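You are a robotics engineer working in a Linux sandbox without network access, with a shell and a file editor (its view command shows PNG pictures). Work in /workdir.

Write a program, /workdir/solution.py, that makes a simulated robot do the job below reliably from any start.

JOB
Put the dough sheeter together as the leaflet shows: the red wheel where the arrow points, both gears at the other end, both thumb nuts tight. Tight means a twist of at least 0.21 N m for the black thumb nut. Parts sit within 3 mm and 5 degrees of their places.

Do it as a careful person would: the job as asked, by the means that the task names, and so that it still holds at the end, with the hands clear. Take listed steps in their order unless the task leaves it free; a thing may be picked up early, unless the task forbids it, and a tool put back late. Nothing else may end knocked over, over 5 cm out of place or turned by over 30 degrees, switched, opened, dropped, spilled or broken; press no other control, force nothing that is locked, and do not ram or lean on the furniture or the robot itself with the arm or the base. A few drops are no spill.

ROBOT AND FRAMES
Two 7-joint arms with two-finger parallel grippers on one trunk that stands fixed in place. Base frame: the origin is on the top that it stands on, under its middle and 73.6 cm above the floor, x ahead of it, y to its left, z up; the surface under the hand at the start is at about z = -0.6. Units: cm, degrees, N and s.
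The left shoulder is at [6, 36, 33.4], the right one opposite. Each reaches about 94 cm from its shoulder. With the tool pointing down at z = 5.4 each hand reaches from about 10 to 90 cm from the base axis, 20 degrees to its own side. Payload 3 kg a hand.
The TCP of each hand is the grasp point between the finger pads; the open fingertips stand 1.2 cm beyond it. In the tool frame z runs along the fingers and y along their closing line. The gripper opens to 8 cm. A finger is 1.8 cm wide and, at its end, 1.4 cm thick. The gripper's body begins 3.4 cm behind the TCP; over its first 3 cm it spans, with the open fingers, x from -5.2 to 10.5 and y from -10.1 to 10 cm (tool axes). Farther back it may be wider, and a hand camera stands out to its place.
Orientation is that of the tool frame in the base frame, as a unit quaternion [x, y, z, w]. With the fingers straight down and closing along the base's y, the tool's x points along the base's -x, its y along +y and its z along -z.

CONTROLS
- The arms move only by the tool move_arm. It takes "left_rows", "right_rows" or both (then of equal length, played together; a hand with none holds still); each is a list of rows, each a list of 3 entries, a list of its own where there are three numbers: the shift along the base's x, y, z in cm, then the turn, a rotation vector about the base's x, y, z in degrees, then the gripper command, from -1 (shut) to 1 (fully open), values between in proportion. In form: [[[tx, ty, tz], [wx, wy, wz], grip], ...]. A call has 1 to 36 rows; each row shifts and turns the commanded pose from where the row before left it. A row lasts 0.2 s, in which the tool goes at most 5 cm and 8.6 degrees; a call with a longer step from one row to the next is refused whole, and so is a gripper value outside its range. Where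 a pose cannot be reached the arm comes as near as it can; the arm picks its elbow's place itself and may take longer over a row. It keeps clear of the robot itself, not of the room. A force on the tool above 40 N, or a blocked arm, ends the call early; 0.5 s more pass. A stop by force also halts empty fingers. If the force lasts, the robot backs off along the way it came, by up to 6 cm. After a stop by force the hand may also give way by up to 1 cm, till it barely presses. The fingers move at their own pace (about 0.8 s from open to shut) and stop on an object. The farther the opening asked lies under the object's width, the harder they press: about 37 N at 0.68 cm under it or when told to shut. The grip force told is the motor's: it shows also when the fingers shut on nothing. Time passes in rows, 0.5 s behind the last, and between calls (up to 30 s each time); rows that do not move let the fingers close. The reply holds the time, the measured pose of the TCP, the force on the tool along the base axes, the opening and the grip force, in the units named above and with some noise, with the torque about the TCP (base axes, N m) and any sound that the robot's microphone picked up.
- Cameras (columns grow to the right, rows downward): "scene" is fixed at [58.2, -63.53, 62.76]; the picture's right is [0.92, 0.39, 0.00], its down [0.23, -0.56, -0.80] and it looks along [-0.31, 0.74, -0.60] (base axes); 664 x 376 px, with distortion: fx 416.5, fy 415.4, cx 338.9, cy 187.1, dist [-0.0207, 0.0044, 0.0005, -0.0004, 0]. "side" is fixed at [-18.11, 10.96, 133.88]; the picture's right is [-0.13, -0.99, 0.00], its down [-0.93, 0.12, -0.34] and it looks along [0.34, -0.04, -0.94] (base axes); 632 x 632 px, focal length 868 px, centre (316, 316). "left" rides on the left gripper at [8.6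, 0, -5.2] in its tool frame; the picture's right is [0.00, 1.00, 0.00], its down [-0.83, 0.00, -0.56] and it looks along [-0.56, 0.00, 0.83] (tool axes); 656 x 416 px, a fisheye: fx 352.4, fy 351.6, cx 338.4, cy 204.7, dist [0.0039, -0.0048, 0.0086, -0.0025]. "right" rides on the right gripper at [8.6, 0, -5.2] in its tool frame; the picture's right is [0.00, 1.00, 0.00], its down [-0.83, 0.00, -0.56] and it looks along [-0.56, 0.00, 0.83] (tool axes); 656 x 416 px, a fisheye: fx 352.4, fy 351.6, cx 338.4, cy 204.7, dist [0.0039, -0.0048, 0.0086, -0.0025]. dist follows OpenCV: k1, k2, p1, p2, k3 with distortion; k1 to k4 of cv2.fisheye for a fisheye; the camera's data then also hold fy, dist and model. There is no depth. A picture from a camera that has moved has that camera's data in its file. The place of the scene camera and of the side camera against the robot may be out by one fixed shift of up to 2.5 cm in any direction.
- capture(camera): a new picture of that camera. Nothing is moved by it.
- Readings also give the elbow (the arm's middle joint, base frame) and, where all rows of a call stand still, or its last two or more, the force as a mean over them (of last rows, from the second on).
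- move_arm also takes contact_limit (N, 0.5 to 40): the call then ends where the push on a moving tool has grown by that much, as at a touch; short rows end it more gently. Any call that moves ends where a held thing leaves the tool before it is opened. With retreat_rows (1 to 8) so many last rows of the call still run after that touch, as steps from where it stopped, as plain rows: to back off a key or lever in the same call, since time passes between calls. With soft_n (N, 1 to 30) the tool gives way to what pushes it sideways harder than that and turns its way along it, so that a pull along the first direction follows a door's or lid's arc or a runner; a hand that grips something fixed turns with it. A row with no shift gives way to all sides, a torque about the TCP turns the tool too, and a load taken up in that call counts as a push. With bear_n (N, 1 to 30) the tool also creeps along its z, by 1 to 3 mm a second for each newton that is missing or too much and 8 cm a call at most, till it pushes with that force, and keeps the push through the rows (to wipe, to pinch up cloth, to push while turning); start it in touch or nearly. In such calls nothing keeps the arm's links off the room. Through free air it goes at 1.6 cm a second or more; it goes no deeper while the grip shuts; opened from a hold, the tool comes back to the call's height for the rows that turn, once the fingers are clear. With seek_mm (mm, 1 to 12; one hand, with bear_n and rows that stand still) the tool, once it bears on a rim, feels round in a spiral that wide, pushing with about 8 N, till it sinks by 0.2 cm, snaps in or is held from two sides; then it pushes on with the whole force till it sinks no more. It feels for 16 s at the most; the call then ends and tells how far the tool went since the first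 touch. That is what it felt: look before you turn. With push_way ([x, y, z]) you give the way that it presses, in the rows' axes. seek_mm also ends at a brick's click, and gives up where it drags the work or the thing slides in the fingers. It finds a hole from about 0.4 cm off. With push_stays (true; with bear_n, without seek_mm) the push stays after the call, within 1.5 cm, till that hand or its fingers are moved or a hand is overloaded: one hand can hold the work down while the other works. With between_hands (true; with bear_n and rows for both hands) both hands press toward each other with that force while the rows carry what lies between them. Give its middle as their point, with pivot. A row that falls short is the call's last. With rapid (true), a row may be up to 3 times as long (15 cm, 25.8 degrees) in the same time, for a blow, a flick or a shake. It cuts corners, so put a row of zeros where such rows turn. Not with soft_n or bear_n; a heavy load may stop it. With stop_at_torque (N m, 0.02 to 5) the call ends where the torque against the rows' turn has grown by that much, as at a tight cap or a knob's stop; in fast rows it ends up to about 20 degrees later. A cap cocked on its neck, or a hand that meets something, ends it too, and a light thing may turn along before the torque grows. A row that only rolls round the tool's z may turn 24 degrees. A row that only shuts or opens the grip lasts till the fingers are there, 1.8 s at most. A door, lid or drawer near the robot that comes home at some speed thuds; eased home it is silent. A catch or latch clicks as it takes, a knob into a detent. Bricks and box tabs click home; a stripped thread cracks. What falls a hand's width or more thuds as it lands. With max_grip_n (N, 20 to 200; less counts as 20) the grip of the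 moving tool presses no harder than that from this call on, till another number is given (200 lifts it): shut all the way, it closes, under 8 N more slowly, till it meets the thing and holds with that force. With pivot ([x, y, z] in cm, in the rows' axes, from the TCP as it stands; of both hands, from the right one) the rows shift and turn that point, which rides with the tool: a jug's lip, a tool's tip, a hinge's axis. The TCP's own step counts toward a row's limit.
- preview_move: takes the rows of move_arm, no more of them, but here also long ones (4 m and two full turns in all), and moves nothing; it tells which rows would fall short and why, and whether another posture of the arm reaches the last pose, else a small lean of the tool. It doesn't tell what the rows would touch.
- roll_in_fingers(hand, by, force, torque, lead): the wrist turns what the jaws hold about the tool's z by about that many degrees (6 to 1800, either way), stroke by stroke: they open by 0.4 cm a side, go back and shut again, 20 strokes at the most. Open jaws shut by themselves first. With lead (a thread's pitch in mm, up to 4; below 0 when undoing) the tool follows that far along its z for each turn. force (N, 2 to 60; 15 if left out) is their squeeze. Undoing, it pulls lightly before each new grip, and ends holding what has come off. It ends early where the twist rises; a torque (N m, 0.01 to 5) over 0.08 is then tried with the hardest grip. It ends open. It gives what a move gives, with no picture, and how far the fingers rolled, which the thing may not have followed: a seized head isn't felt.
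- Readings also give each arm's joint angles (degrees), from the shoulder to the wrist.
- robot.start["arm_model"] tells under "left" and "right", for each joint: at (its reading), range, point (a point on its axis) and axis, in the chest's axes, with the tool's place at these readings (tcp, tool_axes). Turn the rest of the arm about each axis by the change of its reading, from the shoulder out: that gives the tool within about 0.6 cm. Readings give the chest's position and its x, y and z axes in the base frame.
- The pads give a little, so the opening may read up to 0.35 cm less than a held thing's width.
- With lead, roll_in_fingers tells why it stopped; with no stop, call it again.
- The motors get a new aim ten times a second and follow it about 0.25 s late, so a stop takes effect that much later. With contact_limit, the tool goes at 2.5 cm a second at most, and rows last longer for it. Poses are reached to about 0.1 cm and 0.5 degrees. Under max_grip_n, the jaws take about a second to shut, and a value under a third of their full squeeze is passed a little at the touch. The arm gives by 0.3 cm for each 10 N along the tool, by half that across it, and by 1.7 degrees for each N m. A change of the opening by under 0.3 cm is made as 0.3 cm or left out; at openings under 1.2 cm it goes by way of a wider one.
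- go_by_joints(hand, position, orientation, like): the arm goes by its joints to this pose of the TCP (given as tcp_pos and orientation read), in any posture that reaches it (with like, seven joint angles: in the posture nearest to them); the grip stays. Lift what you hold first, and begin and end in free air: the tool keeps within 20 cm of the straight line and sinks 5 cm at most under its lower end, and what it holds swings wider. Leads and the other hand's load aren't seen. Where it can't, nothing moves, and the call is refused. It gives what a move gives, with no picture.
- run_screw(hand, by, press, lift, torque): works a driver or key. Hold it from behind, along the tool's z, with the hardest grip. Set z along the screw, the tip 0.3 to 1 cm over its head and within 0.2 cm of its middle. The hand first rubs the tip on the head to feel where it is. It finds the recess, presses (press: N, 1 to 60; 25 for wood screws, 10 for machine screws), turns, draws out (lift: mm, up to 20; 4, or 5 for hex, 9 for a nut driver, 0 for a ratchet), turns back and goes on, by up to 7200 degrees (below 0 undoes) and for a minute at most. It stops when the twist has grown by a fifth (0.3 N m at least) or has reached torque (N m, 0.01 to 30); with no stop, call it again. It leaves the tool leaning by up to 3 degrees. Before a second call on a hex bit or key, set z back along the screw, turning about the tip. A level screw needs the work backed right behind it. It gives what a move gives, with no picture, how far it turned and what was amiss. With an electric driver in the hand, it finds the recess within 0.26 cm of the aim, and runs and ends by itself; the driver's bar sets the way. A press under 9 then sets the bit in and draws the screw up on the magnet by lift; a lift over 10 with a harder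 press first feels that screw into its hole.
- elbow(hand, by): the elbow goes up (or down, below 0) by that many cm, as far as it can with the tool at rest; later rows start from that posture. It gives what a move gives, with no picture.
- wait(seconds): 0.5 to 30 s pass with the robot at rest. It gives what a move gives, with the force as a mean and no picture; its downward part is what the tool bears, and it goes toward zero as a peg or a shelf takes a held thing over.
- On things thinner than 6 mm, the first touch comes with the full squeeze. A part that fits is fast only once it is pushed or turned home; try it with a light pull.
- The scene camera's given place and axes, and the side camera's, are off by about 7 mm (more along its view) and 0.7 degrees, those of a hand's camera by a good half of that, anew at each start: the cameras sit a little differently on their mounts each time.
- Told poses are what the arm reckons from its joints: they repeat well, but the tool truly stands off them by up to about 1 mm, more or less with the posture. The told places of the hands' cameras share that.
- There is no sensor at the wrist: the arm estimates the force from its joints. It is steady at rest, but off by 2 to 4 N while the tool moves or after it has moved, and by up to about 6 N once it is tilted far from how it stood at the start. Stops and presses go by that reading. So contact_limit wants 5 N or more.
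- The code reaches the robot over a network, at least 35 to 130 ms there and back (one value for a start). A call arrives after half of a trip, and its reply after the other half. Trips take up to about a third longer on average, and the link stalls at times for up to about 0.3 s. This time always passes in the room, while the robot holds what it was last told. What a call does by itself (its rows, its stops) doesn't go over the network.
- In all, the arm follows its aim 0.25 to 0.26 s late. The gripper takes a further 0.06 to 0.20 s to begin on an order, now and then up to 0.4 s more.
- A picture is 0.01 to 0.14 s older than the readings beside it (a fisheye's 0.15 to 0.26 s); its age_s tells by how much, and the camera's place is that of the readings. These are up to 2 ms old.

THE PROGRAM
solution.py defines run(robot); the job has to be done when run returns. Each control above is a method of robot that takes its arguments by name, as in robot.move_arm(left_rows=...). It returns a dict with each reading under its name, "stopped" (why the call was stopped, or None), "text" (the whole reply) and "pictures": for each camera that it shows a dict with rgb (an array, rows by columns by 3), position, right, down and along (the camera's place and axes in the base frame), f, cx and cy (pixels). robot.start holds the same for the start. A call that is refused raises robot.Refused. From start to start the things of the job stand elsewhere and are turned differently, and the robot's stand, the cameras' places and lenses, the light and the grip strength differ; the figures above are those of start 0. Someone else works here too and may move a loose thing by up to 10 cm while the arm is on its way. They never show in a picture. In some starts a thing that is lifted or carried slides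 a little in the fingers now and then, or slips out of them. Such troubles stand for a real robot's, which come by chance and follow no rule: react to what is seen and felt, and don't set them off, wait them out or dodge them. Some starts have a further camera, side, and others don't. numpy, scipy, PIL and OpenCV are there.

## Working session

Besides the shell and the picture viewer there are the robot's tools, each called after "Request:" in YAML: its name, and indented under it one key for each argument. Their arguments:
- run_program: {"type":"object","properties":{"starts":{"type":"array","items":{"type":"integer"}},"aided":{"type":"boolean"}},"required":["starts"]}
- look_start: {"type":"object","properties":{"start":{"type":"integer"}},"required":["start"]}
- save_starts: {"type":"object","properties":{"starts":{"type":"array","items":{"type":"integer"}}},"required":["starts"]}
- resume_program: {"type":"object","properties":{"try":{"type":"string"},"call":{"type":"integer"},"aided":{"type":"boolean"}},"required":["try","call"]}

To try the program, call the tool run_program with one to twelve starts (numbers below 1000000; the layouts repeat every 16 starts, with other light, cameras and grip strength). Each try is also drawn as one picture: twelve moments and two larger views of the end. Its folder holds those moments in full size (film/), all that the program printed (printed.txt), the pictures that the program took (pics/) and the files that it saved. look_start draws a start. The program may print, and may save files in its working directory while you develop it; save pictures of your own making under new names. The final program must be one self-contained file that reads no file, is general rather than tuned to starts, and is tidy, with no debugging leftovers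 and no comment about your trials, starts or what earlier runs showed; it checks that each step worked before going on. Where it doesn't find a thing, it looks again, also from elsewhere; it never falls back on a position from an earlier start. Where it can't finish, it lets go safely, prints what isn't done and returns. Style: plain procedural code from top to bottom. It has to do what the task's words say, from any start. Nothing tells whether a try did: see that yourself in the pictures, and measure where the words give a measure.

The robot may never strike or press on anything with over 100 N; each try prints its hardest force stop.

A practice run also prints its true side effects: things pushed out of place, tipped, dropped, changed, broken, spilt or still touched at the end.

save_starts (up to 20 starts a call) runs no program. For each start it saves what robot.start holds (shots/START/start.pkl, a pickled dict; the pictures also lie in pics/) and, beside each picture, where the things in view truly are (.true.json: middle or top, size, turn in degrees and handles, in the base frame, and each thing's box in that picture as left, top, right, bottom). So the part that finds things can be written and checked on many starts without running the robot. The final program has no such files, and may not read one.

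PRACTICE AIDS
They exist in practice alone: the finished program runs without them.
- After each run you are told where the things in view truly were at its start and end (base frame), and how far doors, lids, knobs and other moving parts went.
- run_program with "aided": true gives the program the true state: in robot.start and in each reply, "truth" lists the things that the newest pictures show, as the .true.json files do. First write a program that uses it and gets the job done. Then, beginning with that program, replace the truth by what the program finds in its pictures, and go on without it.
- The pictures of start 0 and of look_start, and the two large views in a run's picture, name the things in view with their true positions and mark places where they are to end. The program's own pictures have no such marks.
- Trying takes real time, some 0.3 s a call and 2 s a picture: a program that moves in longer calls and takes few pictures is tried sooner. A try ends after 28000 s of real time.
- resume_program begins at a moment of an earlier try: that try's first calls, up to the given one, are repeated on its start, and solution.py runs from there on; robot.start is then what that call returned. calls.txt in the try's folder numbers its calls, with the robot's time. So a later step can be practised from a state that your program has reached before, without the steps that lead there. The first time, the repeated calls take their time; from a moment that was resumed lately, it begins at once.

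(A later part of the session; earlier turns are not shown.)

```bash
cd /workdir && cat src/d_arm.py src/e_motion.py
```

```text
# ---------------------------------------------------------------- arm kinematics

def make_arm(start, hand):
    """Joint axes and a cover of spheres (link, middle, radius) from the robot's own description."""
    told = start['arm_model'][hand]
    chest = np.array(start['chest position'], float)
    point, axis = np.array(told['point']) + chest, unit(np.array(told['axis']))
    tool = pose(told['tcp'] + chest, Rotation.from_matrix(np.array(told['tool_axes']).T).as_matrix())
    shoulder, upper, elbow, wrist = point[1], point[2], point[3], point[4]
    fore = axis[4] * np.sign((wrist - elbow) @ axis[4])
    spheres = [(0, shoulder - Z * drop, 6.2) for drop in (7, 13, 19)]
    spheres += [(1, shoulder + (upper - shoulder) * share, 6.2) for share in (0.25, 0.45, 0.65, 0.85)]
    spheres += [(3, wrist - fore * back, 6.0) for back in (38, 32, 26, 20)]
    spheres += [(4, wrist, 5.8)]
    for a in SIGNS:
        spheres += [(0, shoulder + a * 6.5 * axis[1], 6.5), (2, elbow + a * 5.5 * axis[3], 6.2),
                    (4, wrist + a * 7.5 * axis[5], 5.0)]
        spheres += [(4, wrist - fore * back + a * aside * axis[5], 4.0) for back, aside in ((7, 8.5), (14, 6.5))]
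    spheres += [(5, apply(tool, (0, 0, -back)), 5.2) for back in (18, 24)]
    link, middle, radius = (np.array(column) for column in zip(*spheres))
    cross = np.array([np.cross(np.eye(3), way) for way in axis])
    return {'at': np.array(told['at']), 'range': np.array(told['range']), 'point': point, 'axis': axis,
            'cross': cross, 'tool': tool, 'link': link, 'middle': middle, 'radius': radius}


def link_motions(arm, joints):
    """For rows of joint angles, how each link is turned and shifted from the described posture."""
    angle = np.radians(joints - arm['at'])[:, :, None, None]
    single = np.eye(3) + np.sin(angle) * arm['cross'] + (1 - np.cos(angle)) * (arm['cross'] @ arm['cross'])
    offset = arm['point'] - (single @ arm['point'][:, :, None])[..., 0]
    turns, shifts = [single[:, 0]], [offset[:, 0]]
    for joint in range(1, 7):
        shifts.append(shifts[-1] + (turns[-1] @ offset[:, joint, :, None])[..., 0])
        turns.append(turns[-1] @ single[:, joint])
    return np.stack(turns, 1), np.stack(shifts, 1)


def tool_poses(arm, turns, shifts):
    poses = np.tile(np.eye(4), (len(turns), 1, 1))
    poses[:, :3, :3], poses[:, :3, 3] = turns[:, 6], shifts[:, 6]
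    return poses @ arm['tool']


def sphere_middles(arm, turns, shifts):
    return (turns[:, arm['link']] @ arm['middle'][:, :, None])[..., 0] + shifts[:, arm['link']]


def solve_joints(arm, joints, targets, rounds, frozen=None):
    """Damped least squares towards the target poses; gives the joints and whether each got there."""
    joints = np.array(joints, float)
    for index in range(rounds + 1):
        turns, shifts = link_motions(arm, joints)
        poses = tool_poses(arm, turns, shifts)
        swing = Rotation.from_matrix(targets[..., :3, :3] @ poses[:, :3, :3].transpose(0, 2, 1)).as_rotvec()
        error = np.c_[targets[..., :3, 3] - poses[:, :3, 3], 25 * swing]
        size = np.linalg.norm(error, axis=1)
        if index == rounds or size.max() < 0.01:
            return joints, size < 0.08
        axes = (turns @ arm['axis'][:, :, None])[..., 0]
        points = (turns @ arm['point'][:, :, None])[..., 0] + shifts
        slope = np.concatenate([np.cross(axes, poses[:, None, :3, 3] - points), 25 * axes], 2)
        if frozen is not None:
            slope[:, frozen] = 0
        error *= np.minimum(1, 12 / np.maximum(size, 1e-9))[:, None]
        damping = (0.2 + np.minimum(size, 10))[:, None, None] * np.eye(6)
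        step = slope @ np.linalg.solve(slope.transpose(0, 2, 1) @ slope + damping, error[:, :, None])
        joints = np.clip(joints + np.degrees(step[..., 0]), *arm['range'].T)


def bearing_and_roll(arm, tool):
    """The first and last joint's angles for a tool pose, roughly, with the elbow straight up."""
    inward = np.sign(arm['axis'][0][2])
    bearing = inward * heading(tool[:3, 3] - arm['point'][0])
    return bearing, wrapped(bearing - inward * heading(-tool[:3, 0]) + 45) - 45


def postures(arm, targets):
    """Postures with differently swung elbows that put the tool at the targets, with each one's target."""
    seeds, which = [], []
    for index, target in enumerate(targets):
        bearing, roll = bearing_and_roll(arm, target)
        for swing in (0, -20, 20, -40, 40, -60, 60, -80, 80, -100, 100):
            for wrap in [0] if abs(roll + 45) < 110 else [0, -360 * np.sign(roll + 45)]:
                seeds.append([bearing - swing, -10, swing, 135, 0, 50, np.clip(roll + wrap, -200, 110)])
                which.append(index)
    joints, reached = solve_joints(arm, seeds, np.array(targets)[which], 28, frozen=2)
    return joints[reached], np.array(which)[reached]


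def limit_room(arm, joints):
    return np.minimum(joints - arm['range'][:, 0], arm['range'][:, 1] - joints).min(-1)


def between(first, second, step=3.0, step_angle=8.0):
    """Poses along the straight way from one pose to another, without the first."""
    swing = rotation_vector(second[:3, :3] @ first[:3, :3].T)
    count = int(max(1, np.ceil(distance(first, second) / step), np.ceil(np.linalg.norm(swing) / step_angle)))
    return [pose(first[:3, 3] + share * (second[:3, 3] - first[:3, 3]),
                 nudge(np.r_[0, 0, 0, swing * share])[:3, :3] @ first[:3, :3])
            for share in np.arange(1, count + 1) / count]




# ---------------------------------------------------------------- clearances

WAY_MARGIN = 2.0
JOINT_WEIGHTS = np.array([1, 1, 1, 1, 0.6, 0.6, 0.3])
PARKED = np.array([0, -25, 0, 110, 0, 80, 0.0])
OPEN_AIR = np.array([34, 0, 36])


def make_thing(kind, at, scale, shape=None):
    return {'kind': kind, 'model': shape or MODELS[kind], 'pose': at, 'scale': scale, 'placed': False, 'tries': 0}


def model_points(shape):
    if 'points' not in shape:
        solids = np.r_[shape['solids'], WHEEL_SWEEP] if shape is MODELS['wheel roller'] else shape['solids']
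        shape['points'] = surface_points(solids, shape['spacing'] * 1.2)
    return shape['points']


def thing_points(thing, at=None):
    return apply(thing['pose'] if at is None else at, model_points(thing['model']) * thing['scale'])


def thinned(points, spacing):
    return points[np.unique(np.round(points / spacing), axis=0, return_index=True)[1]]


def group_points(group, spacing):
    return thinned(np.concatenate([apply(at, surface_points(solids, spacing)) for at, solids in group]), spacing / 2)


def tool_now(job, hand):
    reply = job['reply']
    return pose(reply[hand + '_tcp_pos'], Rotation.from_quat(reply[hand + '_orientation']).as_matrix())


def joints_now(job, hand):
    return np.array(job['reply'][hand + '_joint angles'], float)


def opening_now(job, hand):
    return job['reply'][hand + '_gripper_width']


def held_by(job, hand):
    return job['held'] if job['held'] and job['held']['hand'] == hand else None


def hand_cover(job, hand):
    """Coarse points on a hand and on what it holds, in the tool's axes."""
    points = [job['hand points'], surface_points(finger_solids(opening_now(job, hand)), 2.5)]
    held = held_by(job, hand)
    if held:
        points.append(thinned(thing_points(held['thing'], held['seat']), 1.2))
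    return np.concatenate(points)


def lying_things(job, without=()):
    gone = [*without, job['held']['thing']] if job['held'] else without
    return [thing for thing in job['things'] if not any(thing is other for other in gone)]


def surroundings(job, hand, without=()):
    """Points on all that an arm has to keep clear of."""
    other = OTHER[hand]
    arm = job['arms'][other]
    middles = sphere_middles(arm, *link_motions(arm, joints_now(job, other)[None]))[0]
    ball = unit(surface_points(np.array([box((0, 0, 0), (1, 1, 1))], float), 0.4))
    points = np.concatenate([job['robot points'], apply(tool_now(job, other), hand_cover(job, other)),
                             (middles[:, None] + (arm['radius'][:, None, None] + 0.5) * ball).reshape(-1, 3)]
                            + [thing_points(thing) for thing in lying_things(job, without)])
    return {'points': points, 'tree': cKDTree(points, balanced_tree=False), 'cover': hand_cover(job, hand),
            'arm': job['arms'][hand]}


def wall_room(job, points):
    """How far points are from the table and the walls."""
    return (job['bounds'][:, 3] - points @ job['bounds'][:, :3].T).min(-1)


def arm_room(job, hand, joints, scene, with_hand=True):
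    """For rows of joint angles, the least gap to the surroundings and to the arm's own foot."""
    arm = job['arms'][hand]
    turns, shifts = link_motions(arm, joints)
    middles, radii, link = sphere_middles(arm, turns, shifts), arm['radius'], arm['link']
    gaps = np.minimum(scene['tree'].query(middles[:, link > 0], distance_upper_bound=14)[0],
                      wall_room(job, middles[:, link > 0])) - radii[link > 0]
    tools = tool_poses(arm, turns, shifts)
    cover = scene['cover'] @ tools[:, :3, :3].transpose(0, 2, 1) + tools[:, None, :3, 3]
    room = np.minimum(gaps.min(1), 6)
    for row in range(len(joints)):
        wrist = cdist(middles[row, link >= 4], middles[row, link <= 1]) - radii[link >= 4, None] - radii[link <= 1]
        own = cdist(cover[row], middles[row, link <= 3]) - radii[link <= 3]
        room[row] = min(room[row], wrist.min() + 1, own.min())
    if with_hand:
        gaps = np.minimum(scene['tree'].query(cover, distance_upper_bound=7)[0] - 0.6, wall_room(job, cover))
        room = np.minimum(room, gaps.min(1))
    return room


def make_gauge(group, low, high):
    """A table of the distances to a group of solids, in steps of a millimetre."""
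    lines = [np.arange(first, last, 0.1) for first, last in zip(low, high)]
    layers = []
    for x in lines[0]:
        points = np.stack(np.meshgrid(x, lines[1], lines[2], indexing='ij'), -1).reshape(-1, 3)
        layers.append(np.min([inside_distance(solids, apply(inverse(at), points)) for at, solids in group], 0))
    return np.float32(low), np.array(layers, np.float32).reshape([len(line) for line in lines])


def read_gauge(gauge, x, y, z):
    low, table = gauge
    index = 0
    for values, first, size in zip((x, y, z), low, table.shape):
        index = index * size + np.clip((values - first) * 10 + 0.5, 0, size - 1).astype(np.int32)
    return table.ravel()[index]


def hand_room(job, points, tools, openings):
    """For each tool pose and opening, the least gap between the hand and the points, up to a centimetre."""
    tools, gaps = np.float32(tools), []
    points, halves = np.float32(points).T, np.broadcast_to(np.float32(openings) / 2, len(tools))
    for first in range(0, len(tools), 16):
        part = slice(first, first + 16)
        x, y, z = (tools[part, :3, :3].transpose(0, 2, 1) @ (points - tools[part, :3, 3:])).transpose(1, 0, 2)
        y = np.abs(y)
        row, column = np.nonzero((x > -6.2) & (x < 12) & (y < 11.4) & (z > -20) & (z < 2.2))
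        x, y, z = x[row, column], y[row, column], z[row, column]
        least = np.ones(len(halves[part]), np.float32)
        np.minimum.at(least, row, np.minimum(read_gauge(job['body gauge'], x, y, z),
                                             read_gauge(job['finger gauge'], x, y - halves[part][row], z)))
        gaps.append(least)
    return np.concatenate(gaps)


# ---------------------------------------------------------------- moving

def take_reply(job, hand, reply, aim=None):
    """Keeps a move's readings and the pose that the arm now aims at; tells whether it went through."""
    job['reply'] = reply
    now = tool_now(job, hand)
    aim = now if aim is None else aim
    through = not reply['stopped'] and distance(now, aim) < 0.7 and angle_between(now, aim) < 3
    debug_move(job, hand, through, aim)
    job['aim'][hand] = aim if through else now
    held = held_by(job, hand)
    if held:
        held['thing']['pose'] = now @ held['seat']
        if opening_now(job, hand) < 0.45 * held['opening'] or 'left the tool' in (reply['stopped'] or ''):
            raise InterruptedError('the ' + held['thing']['kind'] + ' slipped out of the fingers')
    return through


def rows_to(job, hand, targets, step=4.0):
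    rows, last = [], job['aim'][hand]
    for target in targets:
        for stage in between(last, target, step):
            swing = rotation_vector(stage[:3, :3] @ last[:3, :3].T)
            rows.append([(stage[:3, 3] - last[:3, 3]).tolist(), swing.tolist(), job['grip'][hand]])
            last = stage
    return rows


def glide(job, hand, *targets, step=4.0, **options):
    """Moves the tool in straight lines; tells whether it got there."""
    rows = rows_to(job, hand, targets, step)
    for first in range(0, len(rows), 36):
        part, aim = rows[first:first + 36], job['aim'][hand]
        for shift, swing, _ in part:
            aim = pose(aim[:3, 3] + shift, nudge(np.r_[shift, swing])[:3, :3] @ aim[:3, :3])
        if not take_reply(job, hand, job['robot'].move_arm(**{hand + '_rows': part}, **options), aim):
            return False
    return True


def set_opening(job, hand, opening, **options):
    job['grip'][hand] = float(np.clip(opening / 4 - 1, -1, 1))
    glide(job, hand, job['aim'][hand], **options)


def follow(arm, joints, targets):
    """The postures that an arm takes along a straight way of its tool, or None."""
    way = []
    for target in targets:
        joints, reached = solve_joints(arm, [joints], target, 8)
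        joints = joints[0]
        if not reached[0] or limit_room(arm, joints) < 1:
            return None
        way.append(joints)
    return np.array(way)


def tool_at(arm, joints):
    return tool_poses(arm, *link_motions(arm, np.array([joints], float)))[0]


def apart(first, second):
    """How far postures are from each other."""
    return (np.abs(second - first) * JOINT_WEIGHTS).max(-1)


def step_out(job, arm, joints, whim):
    """A posture with the tool a step higher and nearer to the open air; whim lets it stray from that."""
    at, chance = tool_at(arm, joints), job['chance']
    way = unit(Z * (at[2, 3] < OPEN_AIR[2]) + whim * (unit(OPEN_AIR - at[:3, 3]) + chance.normal(0, 0.8, 3)))
    swing = np.degrees(np.cross(Z, at[:3, 2])) * chance.uniform(0, 0.6) + Z * chance.normal(0, 20)
    target = pose(at[:3, 3] + way * (6 + whim * chance.uniform(-3, 6)), nudge(np.r_[0, 0, 0, whim * swing])[:3, :3] @ at[:3, :3])
    joints = solve_joints(arm, [joints + whim * chance.normal(0, 5, 7)], target, 8)[0][0]
    return np.clip(joints, *(arm['range'] + (4, -4)).T)


def find_route(job, hand, goal, scene):
    """Postures between which an arm can go straight in its joints to a goal, or None.

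    Branches grow out from both ends till two can be joined. Near a cramped end less room will do.
    """
    ends = np.array([joints_now(job, hand), goal])
    rooms = arm_room(job, hand, ends, scene)

    def is_clear(first, second):
        way = np.linspace(first, second, 2 + int(apart(first, second) / 2))
        need = np.minimum(WAY_MARGIN, (rooms + 0.06 * apart(way[:, None], ends)).min(1)) - 0.2
        return all((arm_room(job, hand, way[part::4], scene) >= need[part::4]).all() for part in range(min(4, len(way))))

    trees, route = [[[end]] for end in ends], list(ends) if is_clear(*ends) else None
    for attempt in range(0 if route else 240):
        own, others = trees[attempt % 2], trees[1 - attempt % 2]
        branch = own[-1] if attempt < 8 else own[int(len(own) * np.sqrt(job['chance'].random()))]
        tip = step_out(job, job['arms'][hand], branch[-1], float(attempt >= 8))
        if is_clear(branch[-1], tip):
            own.append(branch + [tip])
            nearest = sorted(others, key=lambda other: apart(other[-1], tip) - 12 * len(other))[:2]
            route = next((own[-1] + other[::-1] for other in nearest if is_clear(tip, other[-1])), None)
            if route:
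                route = route[::-1] if attempt % 2 else route
                break
    for index in range(len(route or ())):
        while index + 2 < len(route) and is_clear(route[index], route[index + 2]):
            del route[index + 1]
    return route


def hop(job, hand, first, second):
    """Goes from one posture to the next. A long or refused way is taken in halves, a short refused one in rows."""
    target = tool_at(job['arms'][hand], second)
    if apart(first, second) < 60:
        try:
            return take_reply(job, hand, job['robot'].go_by_joints(
                hand=hand, position=target[:3, 3].tolist(), like=second.tolist(),
                orientation=Rotation.from_matrix(target[:3, :3]).as_quat().tolist()), target)
        except job['robot'].Refused:
            debug('refused', hand, first, second, _sys.exc_info()[1])
            if apart(first, second) < 6:
                return glide(job, hand, target, step=2)
    return hop(job, hand, first, (first + second) / 2) and hop(job, hand, (first + second) / 2, second)


def travel(job, hand, goal, scene):
    """Takes an arm through free air to a posture; tells whether it got there."""
    route = find_route(job, hand, goal, scene)
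    debug_route(job, hand, goal, route)
    return bool(route) and all(hop(job, hand, *pair) for pair in zip(route, route[1:]))


def park(job, hand):
    if np.abs(joints_now(job, hand) - PARKED).max() < 12:
        return True
    return any(travel(job, hand, PARKED, surroundings(job, hand)) for _ in range(2))


def take_turn(job, hand):
    """Only one arm works at a time; the other waits high above its own side."""
    if not park(job, OTHER[hand]):
        raise RuntimeError('the ' + OTHER[hand] + ' arm finds no way out')


def posture_cost(arm, joints, near):
    """A posture is handy if it is near, plain, and far from the joints' ends and from a straight wrist."""
    return ((np.abs(joints - near) * JOINT_WEIGHTS).sum(-1) * 0.3 + np.abs(joints[..., [2, 4]]).sum(-1) * 0.3
            + np.maximum(0, 15 - limit_room(arm, joints)) * 4 + np.maximum(0, 20 - joints[..., 5]))


def clear_postures(job, hand, targets, scene, margin, with_hand=True, count=3):
    """The handiest postures with room that put the tool at one of the targets, with the target's index."""
    arm = job['arms'][hand]
    joints, which = postures(arm, targets)
    cost = posture_cost(arm, joints, joints_now(job, hand))
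    usable = (limit_room(arm, joints) > 3) & (np.abs(joints[:, 0]) < 125) & (np.abs(joints[:, 1] - 7) < 69)
    order = np.argsort(np.where(usable, cost, np.inf))[:usable.sum()]
    found = []
    for first in range(0, len(order), 12):
        part = order[first:first + 12]
        room = arm_room(job, hand, joints[part], scene, with_hand)
        found += [(cost[row] + 12 * max(0, 4 - gap), row) for row, gap in zip(part, room) if gap > margin]
        if len(found) >= count:
            break
    return [(joints[row], which[row]) for _, row in sorted(found)[:count]]


# ---------------------------------------------------------------- looking

def take_view(job, hand):
    picture = job['robot'].capture(camera=hand)['pictures'][hand]
    view = make_view(picture, hand, job['told mounts'][hand], opening_now(job, hand))
    keep_view(job, view, picture)
    return view


def camera_of(job, view):
    return view['tool'] @ job['mounts'][view['hand']]


def look_from(job, hand, eye, target, scene, steepest=70):
    """Takes a picture of a target from a place, if the arm can get its camera there."""
    along = unit(np.asarray(target, float) - eye)
    right = unit(np.cross(along, Z + 0.001 * X))
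    straight = pose(eye, np.c_[right, np.cross(along, right), along])
    targets = np.array([straight @ pose(axes=turn(Z, roll)) @ inverse(job['mounts'][hand]) for roll in range(0, 360, 30)])
    covers = scene['cover'][::3] @ targets[:, :3, :3].transpose(0, 2, 1) + targets[:, None, :3, 3]
    room = np.minimum(scene['tree'].query(covers, distance_upper_bound=4)[0], wall_room(job, covers)).min(1)
    targets = targets[(room > WAY_MARGIN) & (targets[:, 2, 2] < -np.cos(np.radians(steepest)))]
    if len(targets):
        for joints, _ in clear_postures(job, hand, targets, scene, WAY_MARGIN, count=2):
            if travel(job, hand, joints, scene):
                return take_view(job, hand)
    return None
```

```bash
cd /workdir && cat src/f_find.py src/g_room.py
```

```text
# ---------------------------------------------------------------- colours seen from above

CELL = 0.25
GRID = np.stack(np.meshgrid(np.arange(-10, 85, CELL), np.arange(-75, 90, CELL), indexing='ij'), -1)
FEET = make_thing('feet', pose(), 1.0, model([*ROBOT_FIXED[0][1], *(rod_z(6, a * 36, 14, 40, 6.2) for a in SIGNS)], 1.0))


def tints(rgb):
    """Redness, yellowness and lightness."""
    red, green, blue = np.moveaxis(np.log(rgb.astype(np.float32) + 6), -1, 0)
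    return np.stack([red - green, (red + green) / 2 - blue, (red + green + blue) / 3], -1)


def set_white(job, hand):
    """The grey fingers give a camera's colour cast, and the table the tint of the wood."""
    views = [view for view in job['views'] if view['hand'] == hand]
    fingers = surface_points(finger_solids(views[0]['opening']), 0.3)
    pixels = project(views[0]['lens'], apply(inverse(job['mounts'][hand]), fingers[fingers[:, 2] < -0.5]))
    pixels = pixels[None, pixels[:, 1] < views[0]['rgb'].shape[0] - 4]
    white = np.median([tints(sample(view['rgb'], pixels))[0] for view in views], (0, 1)) * (1, 1, 0)
    seen = np.concatenate([tints(view['rgb'][::8, ::8]).reshape(-1, 3) for view in views]) - white
    job['white'][hand], job['wood'][hand] = white, np.median(seen[(seen[:, 1] > 0.1) & (seen[:, 0] > 0)], 0)


def ramp(values, low, high):
    return np.clip((values - low) / (high - low), 0, 1)


def colour_share(job, view, colour):
    """For each pixel, how well it matches a colour."""
    if 'tints' not in view:
        view['tints'] = np.int16(1000 * (tints(cv2.blur(view['rgb'], (3, 3))) - job['white'][view['hand']]))
    red, yellow, light = (layer * np.float32(0.001) for layer in cv2.split(view['tints']))
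    wood = job['wood'][view['hand']].tolist()
    grey = ramp(yellow, 0.75 * wood[1], 0.35 * wood[1]) * ramp(np.abs(red - 0.01), 0.14, 0.07)
    return {'green': lambda: ramp(red, -0.06, -0.16),
            'red': lambda: ramp(red, 0.4, 0.65),
            'brass': lambda: ramp(yellow - wood[1], 0.15, 0.45) * ramp(red, 0.7, 0.5),
            'white': lambda: grey * ramp(light - wood[2], -0.15, 0.25),
            'black': lambda: grey * ramp(light - wood[2], 0.45, 0.1) * ramp(yellow, -0.2, -0.1),
            'steel': lambda: grey,
            'grain': lambda: np.clip(light - cv2.GaussianBlur(light, (0, 0), 4), -0.04, 0.04),
            'wood': lambda: ramp(yellow + red, 0, 1.2 * (wood[0] + wood[1]))}[colour]()


def blot(mask, view, points):
    """Blanks the outline of points given in the camera's axes."""
    points = points[points[:, 2] > 0.3 * np.linalg.norm(points, axis=1)]
    if len(points):
        cv2.fillConvexPoly(mask, cv2.convexHull(project(view['lens'], points).astype(np.int32)), 0)


def clear_pixels(job, view, things):
    """Where a picture shows neither the robot nor one of the things; the flat bases of the stands stay clear."""
    mask = np.ones(view['rgb'].shape[:2], np.float32)
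    mask[[0, -1]] = mask[:, [0, -1]] = 0
    back = inverse(camera_of(job, view))
    groups = [(view['tool'], finger_solids(view['opening']), 1)] + [(view['tool'] @ at, solids, 1) for at, solids in HAND_BODY[:1]]
    feet = FEET['model']['solids']
    groups += [(pose(), feet[feet[:, 3] > 0], 1), (*ROBOT_FIXED[1], 1)]
    groups += [(thing['pose'], thing['model']['solids'][1 if thing['kind'] in STANDS else 0:], thing['scale'])
               for thing in things]
    for at, solids, scale in groups:
        for solid in solids[solids[:, 0] != HOLE]:
            blot(mask, view, apply(back @ at, scale * solid_hull(solid)))
    return cv2.erode(mask, np.ones((5, 5), np.uint8))


def solid_hull(solid):
    angle = np.linspace(0, 2 * np.pi, 16, endpoint=False)
    ring = np.c_[np.cos(angle), np.sin(angle)]
    ring = ring / np.abs(ring).max(1, keepdims=True) if solid[0] == BOX else ring
    spots = np.concatenate([np.c_[ring, np.full(16, end)] for end in (-1, 0, 1)])
    return solid[1:4] + solid[4:7] * np.roll(spots, 1 if solid[0] == ROD_X else 0, 1)


def from_above(job, views, colours, height, things):
    """Maps of the colours on a level plane, from all views that see it past the things."""
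    cells = np.dstack([GRID[::4, ::4], np.full(GRID[::4, ::4].shape[:2], height)])
    rows, columns = (np.indices(GRID.shape[:2]) / 4).astype(np.float32)
    total, weights = 0, 0.02
    for view in views:
        points = apply(inverse(camera_of(job, view)), cells)
        span = np.linalg.norm(points, axis=-1)
        worth = (30 / np.maximum(span, 30)) ** 2 * ((camera_of(job, view)[2, 3] - height) / span) ** 3
        coarse = np.dstack([project(view['lens'], points), worth]).astype(np.float32)
        fine = cv2.remap(coarse, columns, rows, cv2.INTER_LINEAR, borderMode=cv2.BORDER_REPLICATE)
        weight = sample(clear_pixels(job, view, things), fine) * fine[..., 2]
        total = total + np.array([sample(colour_share(job, view, colour), fine) for colour in colours]) * weight
        weights = weights + weight
    return dict(zip(colours, total / weights))


def map_peaks(maps, patches, yaws, count, apart, region=True):
    """The best places for a pattern of patches: (colour, x, half length, half width, weight of the rim) each."""
    reach = int(max(abs(x) + length + width for _, x, length, width, _ in patches) / CELL) + 6
    spots = np.moveaxis(np.indices((2 * reach + 1,) * 2) - reach, 0, -1) * CELL
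    best, turned = np.full(GRID.shape[:2], -1.0), np.zeros(GRID.shape[:2])
    for yaw in yaws:
        local, kernels = spots @ turn(Z, yaw)[:2, :2], {}
        for colour, x, length, width, rim_weight in patches:
            out = (np.abs(local - (x, 0)) - (length, width)).max(-1)
            inside, rim = out < 0, (out > 0.4) & (out < 1.4)
            kernels[colour] = kernels.get(colour, 0) + inside / inside.sum() - rim_weight * rim / rim.sum()
        score = sum(cv2.filter2D(maps[colour], -1, kernels[colour]) for colour in kernels) / len(patches)
        turned[score > best], best = yaw, np.maximum(best, score)
    best, peaks = best * region, []
    for _ in range(count):
        cell = np.unravel_index(best.argmax(), best.shape)
        peaks.append((best[cell], GRID[cell], turned[cell]))
        best[np.linalg.norm(GRID - GRID[cell], axis=-1) < apart] = -1
    return peaks


# ---------------------------------------------------------------- fitting things to pictures


def edge_maps(view):
    """How near each pixel is to a colour step, for eight directions of the step."""
    if 'edges' not in view:
        across, down = (cv2.Sobel(view['image'], -1, *order) / 4 for order in ((1, 0), (0, 1)))
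        xx, yy, xy = (across * across).sum(-1), (down * down).sum(-1), (across * down).sum(-1)
        slope = np.sqrt(xx + yy)
        strength = np.clip((slope - view['grain']) / (slope + 4 * view['grain']), 0, 1)
        doubled = np.arctan2(2 * xy, xx - yy)
        layers = [strength * np.maximum(np.cos(doubled - index * np.pi / 4), 0) ** 2 for index in range(8)]
        view['edges'] = np.array([255 * cv2.GaussianBlur(cv2.dilate(layer, np.ones((3, 3), np.uint8)), (0, 0), 1.2)
                                  for layer in layers], np.uint8)
    return view['edges']


def screens_in(job, view, things):
    """What may hide a thing in a view: the fingers and the given things."""
    back = inverse(camera_of(job, view))
    return ([(finger_solids(view['opening']) + np.r_[0, 0, 0, 0, 0.15, 0.15, 0.15, 0, 0], back @ view['tool'], 1)]
            + [(thing['model']['solids'], back @ thing['pose'], thing['scale']) for thing in things])


def screening(job, view, thing):
    """The known things, and the robot's feet, that lie near the line of sight to a thing."""
    eye = camera_of(job, view)[:3, 3]
    line = np.linspace(eye, thing['pose'][:3, 3], 30)
    size = np.linalg.norm(model_points(thing['model']), axis=1).max() + 1
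    return [other for other in job['things'] + [FEET] if other is not thing and other['kind'] != 'board' and
            inside_distance(other['model']['solids'], apply(inverse(other['pose']), line) / other['scale']).min() < size]


def best_views(job, views, thing, count):
    """The views that show most of a thing, from differing sides."""
    worth, ways = [], []
    for view in views:
        camera = camera_of(job, view)
        way = camera[:3, 3] - thing['pose'][:3, 3]
        screens = screens_in(job, view, screening(job, view, thing))
        seen = visible_edges(view, thing['model'], inverse(camera) @ thing['pose'], thing['scale'], screens)
        worth.append(len(seen['points']) ** 2 / max(np.linalg.norm(way), 18))
        ways.append(unit(way))
    worth, ways, chosen = np.array(worth), np.array(ways), []
    floor = 0.06 * worth.max()
    while len(chosen) < count and worth.max() > floor:
        chosen.append(worth.argmax())
        worth *= np.clip(np.linalg.norm(ways - ways[chosen[-1]], axis=1) * 2 + 0.3, 0, 1)
        worth[chosen] = 0
    return [views[index] for index in chosen]


def best_poses(job, views, thing, poses, span, count):
    """Of the poses, each shifted within a span, those whose outlines lie best on the pictures' edges."""
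    shifts = np.stack(np.meshgrid(*[np.linspace(-half, half, 2 * int(np.ceil(half / 0.25)) + 1) for half in span]),
                      -1).reshape(-1, 3)
    total, samples = np.zeros((len(poses), len(shifts))), np.full((len(poses), 1), 10.0)
    for view in views:
        back, maps = inverse(camera_of(job, view)), edge_maps(view)
        screens = screens_in(job, view, screening(job, view, thing))
        for index, at in enumerate(poses):
            edges = visible_edges(view, thing['model'], back @ at, thing['scale'], screens)
            some = slice(None, None, 1 + len(edges['points']) // 120)
            points = apply(back @ at, edges['points'][some] * thing['scale'])
            pixels, normal = edges['pixels'][some], edges['normal'][some]
            slope = np.stack([project(view['lens'], points + way) - pixels for way in back[:3, :3].T], -1)
            column, row = np.moveaxis(np.rint(pixels[..., None] + slope @ shifts.T).astype(int), 1, 0)
            layer = np.rint(np.arctan2(normal[:, 1], normal[:, 0]) * 8 / np.pi).astype(int) % 8
            total[index] += maps[layer[:, None], row.clip(0, maps.shape[1] - 1), column.clip(0, maps.shape[2] - 1)].sum(0)
            samples[index] += len(points)
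    score = total / samples
    return [shifted(poses[index], shifts[score[index].argmax()]) for index in np.argsort(-score.max(1))[:count]]


def fit_thing(job, views, thing, at, spread=(1, 1, 1, 15, 15, 15), reaches=(6, 4, 3, 2), about=None):
    """A thing's pose that fits the views, from a first guess, and the share of its edges that were found.

    spread tells how far the guess may be off along and about the axes of the pose about, or the base's.
    """
    about = pose(at[:3, 3]) if about is None else about
    backs, rest = [inverse(camera_of(job, view)) @ about for view in views], inverse(about) @ at
    sights = [(view, thing['model'], screens_in(job, view, screening(job, view, thing))) for view in views]
    values, share, _ = fit_edges(sights, lambda six: [(back @ nudge(six) @ rest, thing['scale']) for back in backs],
                                 np.zeros(6), spread, reaches)
    return about @ nudge(values) @ rest, share


def pad_sight(job, hand):
    """A hand's finger pads in the median of its pictures, in which all else is blurred away."""
    views = [view for view in job['views'] if view['hand'] == hand]
    pads = model([pillar(0, a * (views[0]['opening'] / 2 + PAD[0] / 2), PAD[1], PAD[2], PAD[3], PAD[0] / 2) for a in SIGNS], 0.1)
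    return {**views[0], 'image': np.median([view['image'] for view in views[::2]], 0)}, pads, []


PAD = [0.88, -0.35, 1.08, 0.9]


def calibrate(job, views, reaches, pads=()):
    """Fits the frame's pose and size, and how the cameras truly sit on the hands; pads are sights of the fingers."""
    frame, told = job['frame'], job['told mounts']
    start = frame['pose']
    before = [np.r_[off[:3, 3], rotation_vector(off[:3, :3])]
              for off in (inverse(told[hand]) @ job['mounts'][hand] for hand in HANDS)]

    def unpack(values):
        mounts = {hand: told[hand] @ nudge(before[side] + values[7 + 6 * side:13 + 6 * side])
                  for side, hand in enumerate(HANDS)}
        return start @ nudge(values[:6]), frame['scale'] + values[6] / 10, mounts

    def place(values):
        at, scale, mounts = unpack(values)
        return ([(inverse(view['tool'] @ mounts[view['hand']]) @ at, scale) for view in views]
                + [(inverse(mounts[view['hand']]), 1) for view, _, _ in pads])

    sights = [(view, frame['model'], screens_in(job, view, [])) for view in views] + list(pads)
    spread = [1, 1, 1, 0.1, 0.1, 3, 0.4] + [0.15, 0.15, 0.3, 0.3, 0.3, 0.3] * 2
    values, share, _ = fit_edges(sights, place, np.zeros(19), spread, reaches)
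    frame['pose'], frame['scale'], job['mounts'] = unpack(values)
    return share


# ---------------------------------------------------------------- the frame and the room

def find_frame(job):
    """Finds the frame in the first pictures; tells whether its edges fit."""
    views, best = job['views'], (0, None, None, None)
    green = from_above(job, views, ['green'], 0.4, [])
    (_, place, yaw), = map_peaks(green, [('green', 0, 9.5, 8, 0.5)], range(-180, 0, 6), 1, 10)
    frame = job['frame'] = make_thing('frame', pose((*place, -0.4), turn(Z, yaw)), 1.0)
    job['things'] = [frame]
    near = best_views(job, views, frame, 12)
    poses = [frame['pose'] @ pose(axes=turn(Z, quarter + off)) for quarter in (0, 90) for off in range(-9, 10, 3)]
    for scale in (0.94, 1.0, 1.06, 0.88, 1.12):
        frame['scale'], job['mounts'] = scale, dict(job['told mounts'])
        frame['pose'], = best_poses(job, near[:6], frame, poses, (2, 2, 0.75), 1)
        share = calibrate(job, near, (12, 8, 5, 4, 3, 2))
        if share > best[0]:
            best = share, frame['pose'], frame['scale'], job['mounts']
        if share > 0.48:
            break
    _, frame['pose'], frame['scale'], job['mounts'] = best
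    return best[0] > 0.36


def table_height(job):
    return job['frame']['pose'][2, 3]


def on_table(job, margin):
    """Which cells of the maps lie within the walls."""
    return (job['bounds'][1:, 3] - GRID @ job['bounds'][1:, :2].T).min(-1) > margin


def find_walls(job, wood):
    """Takes each edge of the table, but the robot's own, for a wall."""
    bounds = [[0, 0, -1, -table_height(job)]]
    for bearing, nearest in ((0, 62), (90, 40), (-90, 40)):
        best = 0, None, None
        for angle in bearing + np.arange(-15, 15.1, 0.5):
            normal = turn(Z, angle)[:, 0]
            offsets = np.maximum(GRID @ normal[:2], 0).ravel()
            profile = np.bincount((offsets / CELL).astype(int), wood.ravel())
            step = np.convolve(profile, np.r_[-np.ones(6), np.ones(6)], 'same')
            step[:int(nearest / CELL)] = step[-20:] = 0
            if step.max() > best[0]:
                best = step.max(), normal, step.argmax() * CELL
        bounds.append([*best[1], max(best[2], 36 * abs(best[1][1]) + 15)])
    job['bounds'] = np.array(bounds)


def find_leaflet(job, wood):
    """The leaflet hides the wood behind the frame and leans away from the robot."""
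    bare = (1 - wood) * on_table(job, 1) * (GRID[..., 0] > job['frame']['pose'][0, 3] + 8)
    best = 0, None
    patches = [('bare', 4, 4, 20.5, 0.4), ('wood', -2, 1.5, 20.5, 0)]
    for _, place, yaw in map_peaks({'bare': bare, 'wood': wood}, patches, range(-30, 31, 3), 4, 3):
        for scale in (0.96, 1.0, 1.04):
            poses = [pose((*place, table_height(job)), turn(Z, yaw + off - 90) @ turn(X, LEAFLET_LEAN))
                     @ pose((0, 15.3 * scale, 0)) for off in range(-6, 7, 2)]
            sheet = make_thing('leaflet', poses[3], scale, SHEET)
            views = best_views(job, job['views'], sheet, 6)
            at, share = fit_thing(job, views, sheet, best_poses(job, views, sheet, poses, (3, 4, 0), 1)[0],
                                  (1, 1, 1, 0.1, 0.1, 2), (8, 5, 3))
            if share > best[0]:
                best = share, make_thing('leaflet', at, scale, LEAFLET)
        if best[0] > 0.5:
            break
    job['things'].append(best[1])
    return best[0]


def footprint(thing, margin):
    """Which cells of the maps lie under a thing's bounding box."""
    points = thing_points(thing, pose(axes=turn(Z, -heading(thing['pose'][:3, 0])) @ thing['pose'][:3, :3]))[:, :2]
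    local = (GRID - thing['pose'][:2, 3]) @ turn(Z, heading(thing['pose'][:3, 0]))[:2, :2]
    return ((local > points.min(0) - margin) & (local < points.max(0) + margin)).all(-1)


def stripe_map(job):
    """Where the table bears the boldly striped wood of the parts board and the roller rest."""
    grain = from_above(job, job['views'], ['grain'], table_height(job) + 1, job['things'])['grain']
    across, down = cv2.Sobel(grain, -1, 1, 0), cv2.Sobel(grain, -1, 0, 1)
    xx, yy, xy = (cv2.GaussianBlur(square, (0, 0), 1.5) for square in (across * across, down * down, across * down))
    bold = np.sqrt(np.hypot(xx - yy, 2 * xy))
    usual = np.median(bold[on_table(job, 2) & (bold > 0.002)])
    return cv2.medianBlur(ramp(bold, 1.3 * usual, 2.6 * usual).astype(np.float32), 5)


def striped_patch(job, stripes, region):
    """The pose and half sizes of the largest striped rectangle in a region."""
    (_, place, _), = map_peaks({'stripes': stripes}, [('stripes', 0, 8, 8, 0)], [0], 1, 1, region)
    steps, best = np.arange(-20, 20, CELL), (-np.inf, None, None)
    spots = np.stack(np.meshgrid(steps, steps, indexing='ij'), -1)
    for yaw in np.arange(0, 90, 1.5):
        cells = (place + spots @ turn(Z, yaw)[:2, :2].T - GRID[0, 0]) / CELL
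        local, spans = sample(stripes * region, cells[..., ::-1]) - 0.36, [slice(50, 110)] * 2
        for axis in (0, 1, 0, 1):
            sums = np.r_[0, np.cumsum((local[:, spans[1]] if axis == 0 else local[spans[0]].T).sum(1))]
            first, last = np.indices((len(sums),) * 2)
            gain = np.where(np.abs((last - first) * CELL - 20) < 6, sums[last] - sums[first], -np.inf)
            spans[axis] = slice(*np.unravel_index(gain.argmax(), gain.shape))
        low, high = (steps[0] + CELL * (np.array(ends) - 0.5) for ends in zip(*[(span.start, span.stop) for span in spans]))
        at = pose((*place, table_height(job)), turn(Z, yaw)) @ pose((*(low + high) / 2, 0))
        best = max(best, (gain.max(), at, (high - low) / 2 - 0.4), key=lambda trial: trial[0])
    return best[1:]


def find_stands(job):
    """Finds the roller rest by its forks, under a roller or in a striped patch; the other patch is the board."""
    stripes = stripe_map(job)
    filled, region, seeds = stripes.copy(), on_table(job, 0) & ~footprint(job['frame'], 0), []
    for thing in job['things']:
        if thing['kind'] in KINDS and thing_points(thing)[:, 2].min() > table_height(job) + 0.6:
            filled[footprint(thing, 0.5) & (stripes < 0.6)] = 0.6
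            if 'roller' in thing['kind']:
                under = pose((*thing['pose'][:2, 3], table_height(job)), turn(Z, heading(thing['pose'][:3, 0])))
                seeds += [under @ pose((0, a * 4.56, 0)) for a in SIGNS]
    at, half = striped_patch(job, filled, region)
    seeds += [at, striped_patch(job, filled, region & ~footprint(make_thing('board', at, 1.0, parts_board(*half)), 1))[0]]
    rest, fits = make_thing('rest', at, job['frame']['scale']), []
    for rest['pose'] in seeds:
        views = best_views(job, job['views'], rest, 6)
        poses = [rest['pose'] @ pose(axes=turn(Z, quarter + off)) for quarter in (0, 90) for off in range(-9, 10, 3)]
        guess, = best_poses(job, views[:4], rest, poses, (3, 3, 0), 1)
        fits.append(fit_thing(job, views, rest, guess, (1, 1, 0.1, 0.1, 0.1, 3)))
    rest['pose'] = max(fits, key=lambda fit: fit[1])[0]
    at, half = striped_patch(job, filled, region & ~footprint(rest, 1))
    boards = [make_thing('board', at @ pose(axes=turn(Z, 90 * quarter)), 1.0,
                         parts_board(*np.maximum(np.roll(half, quarter) + (0.6, -0.1), 10))) for quarter in range(4)]

    def stripes_on_rails(board):
        points = thing_points(board)
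        cells = (points[points[:, 2] > table_height(job) + 1.5, :2] - GRID[0, 0]) / CELL
        return sample(stripes, cells[None, :, ::-1]).mean()

    job['things'] += [rest, min(boards, key=stripes_on_rails)]
```

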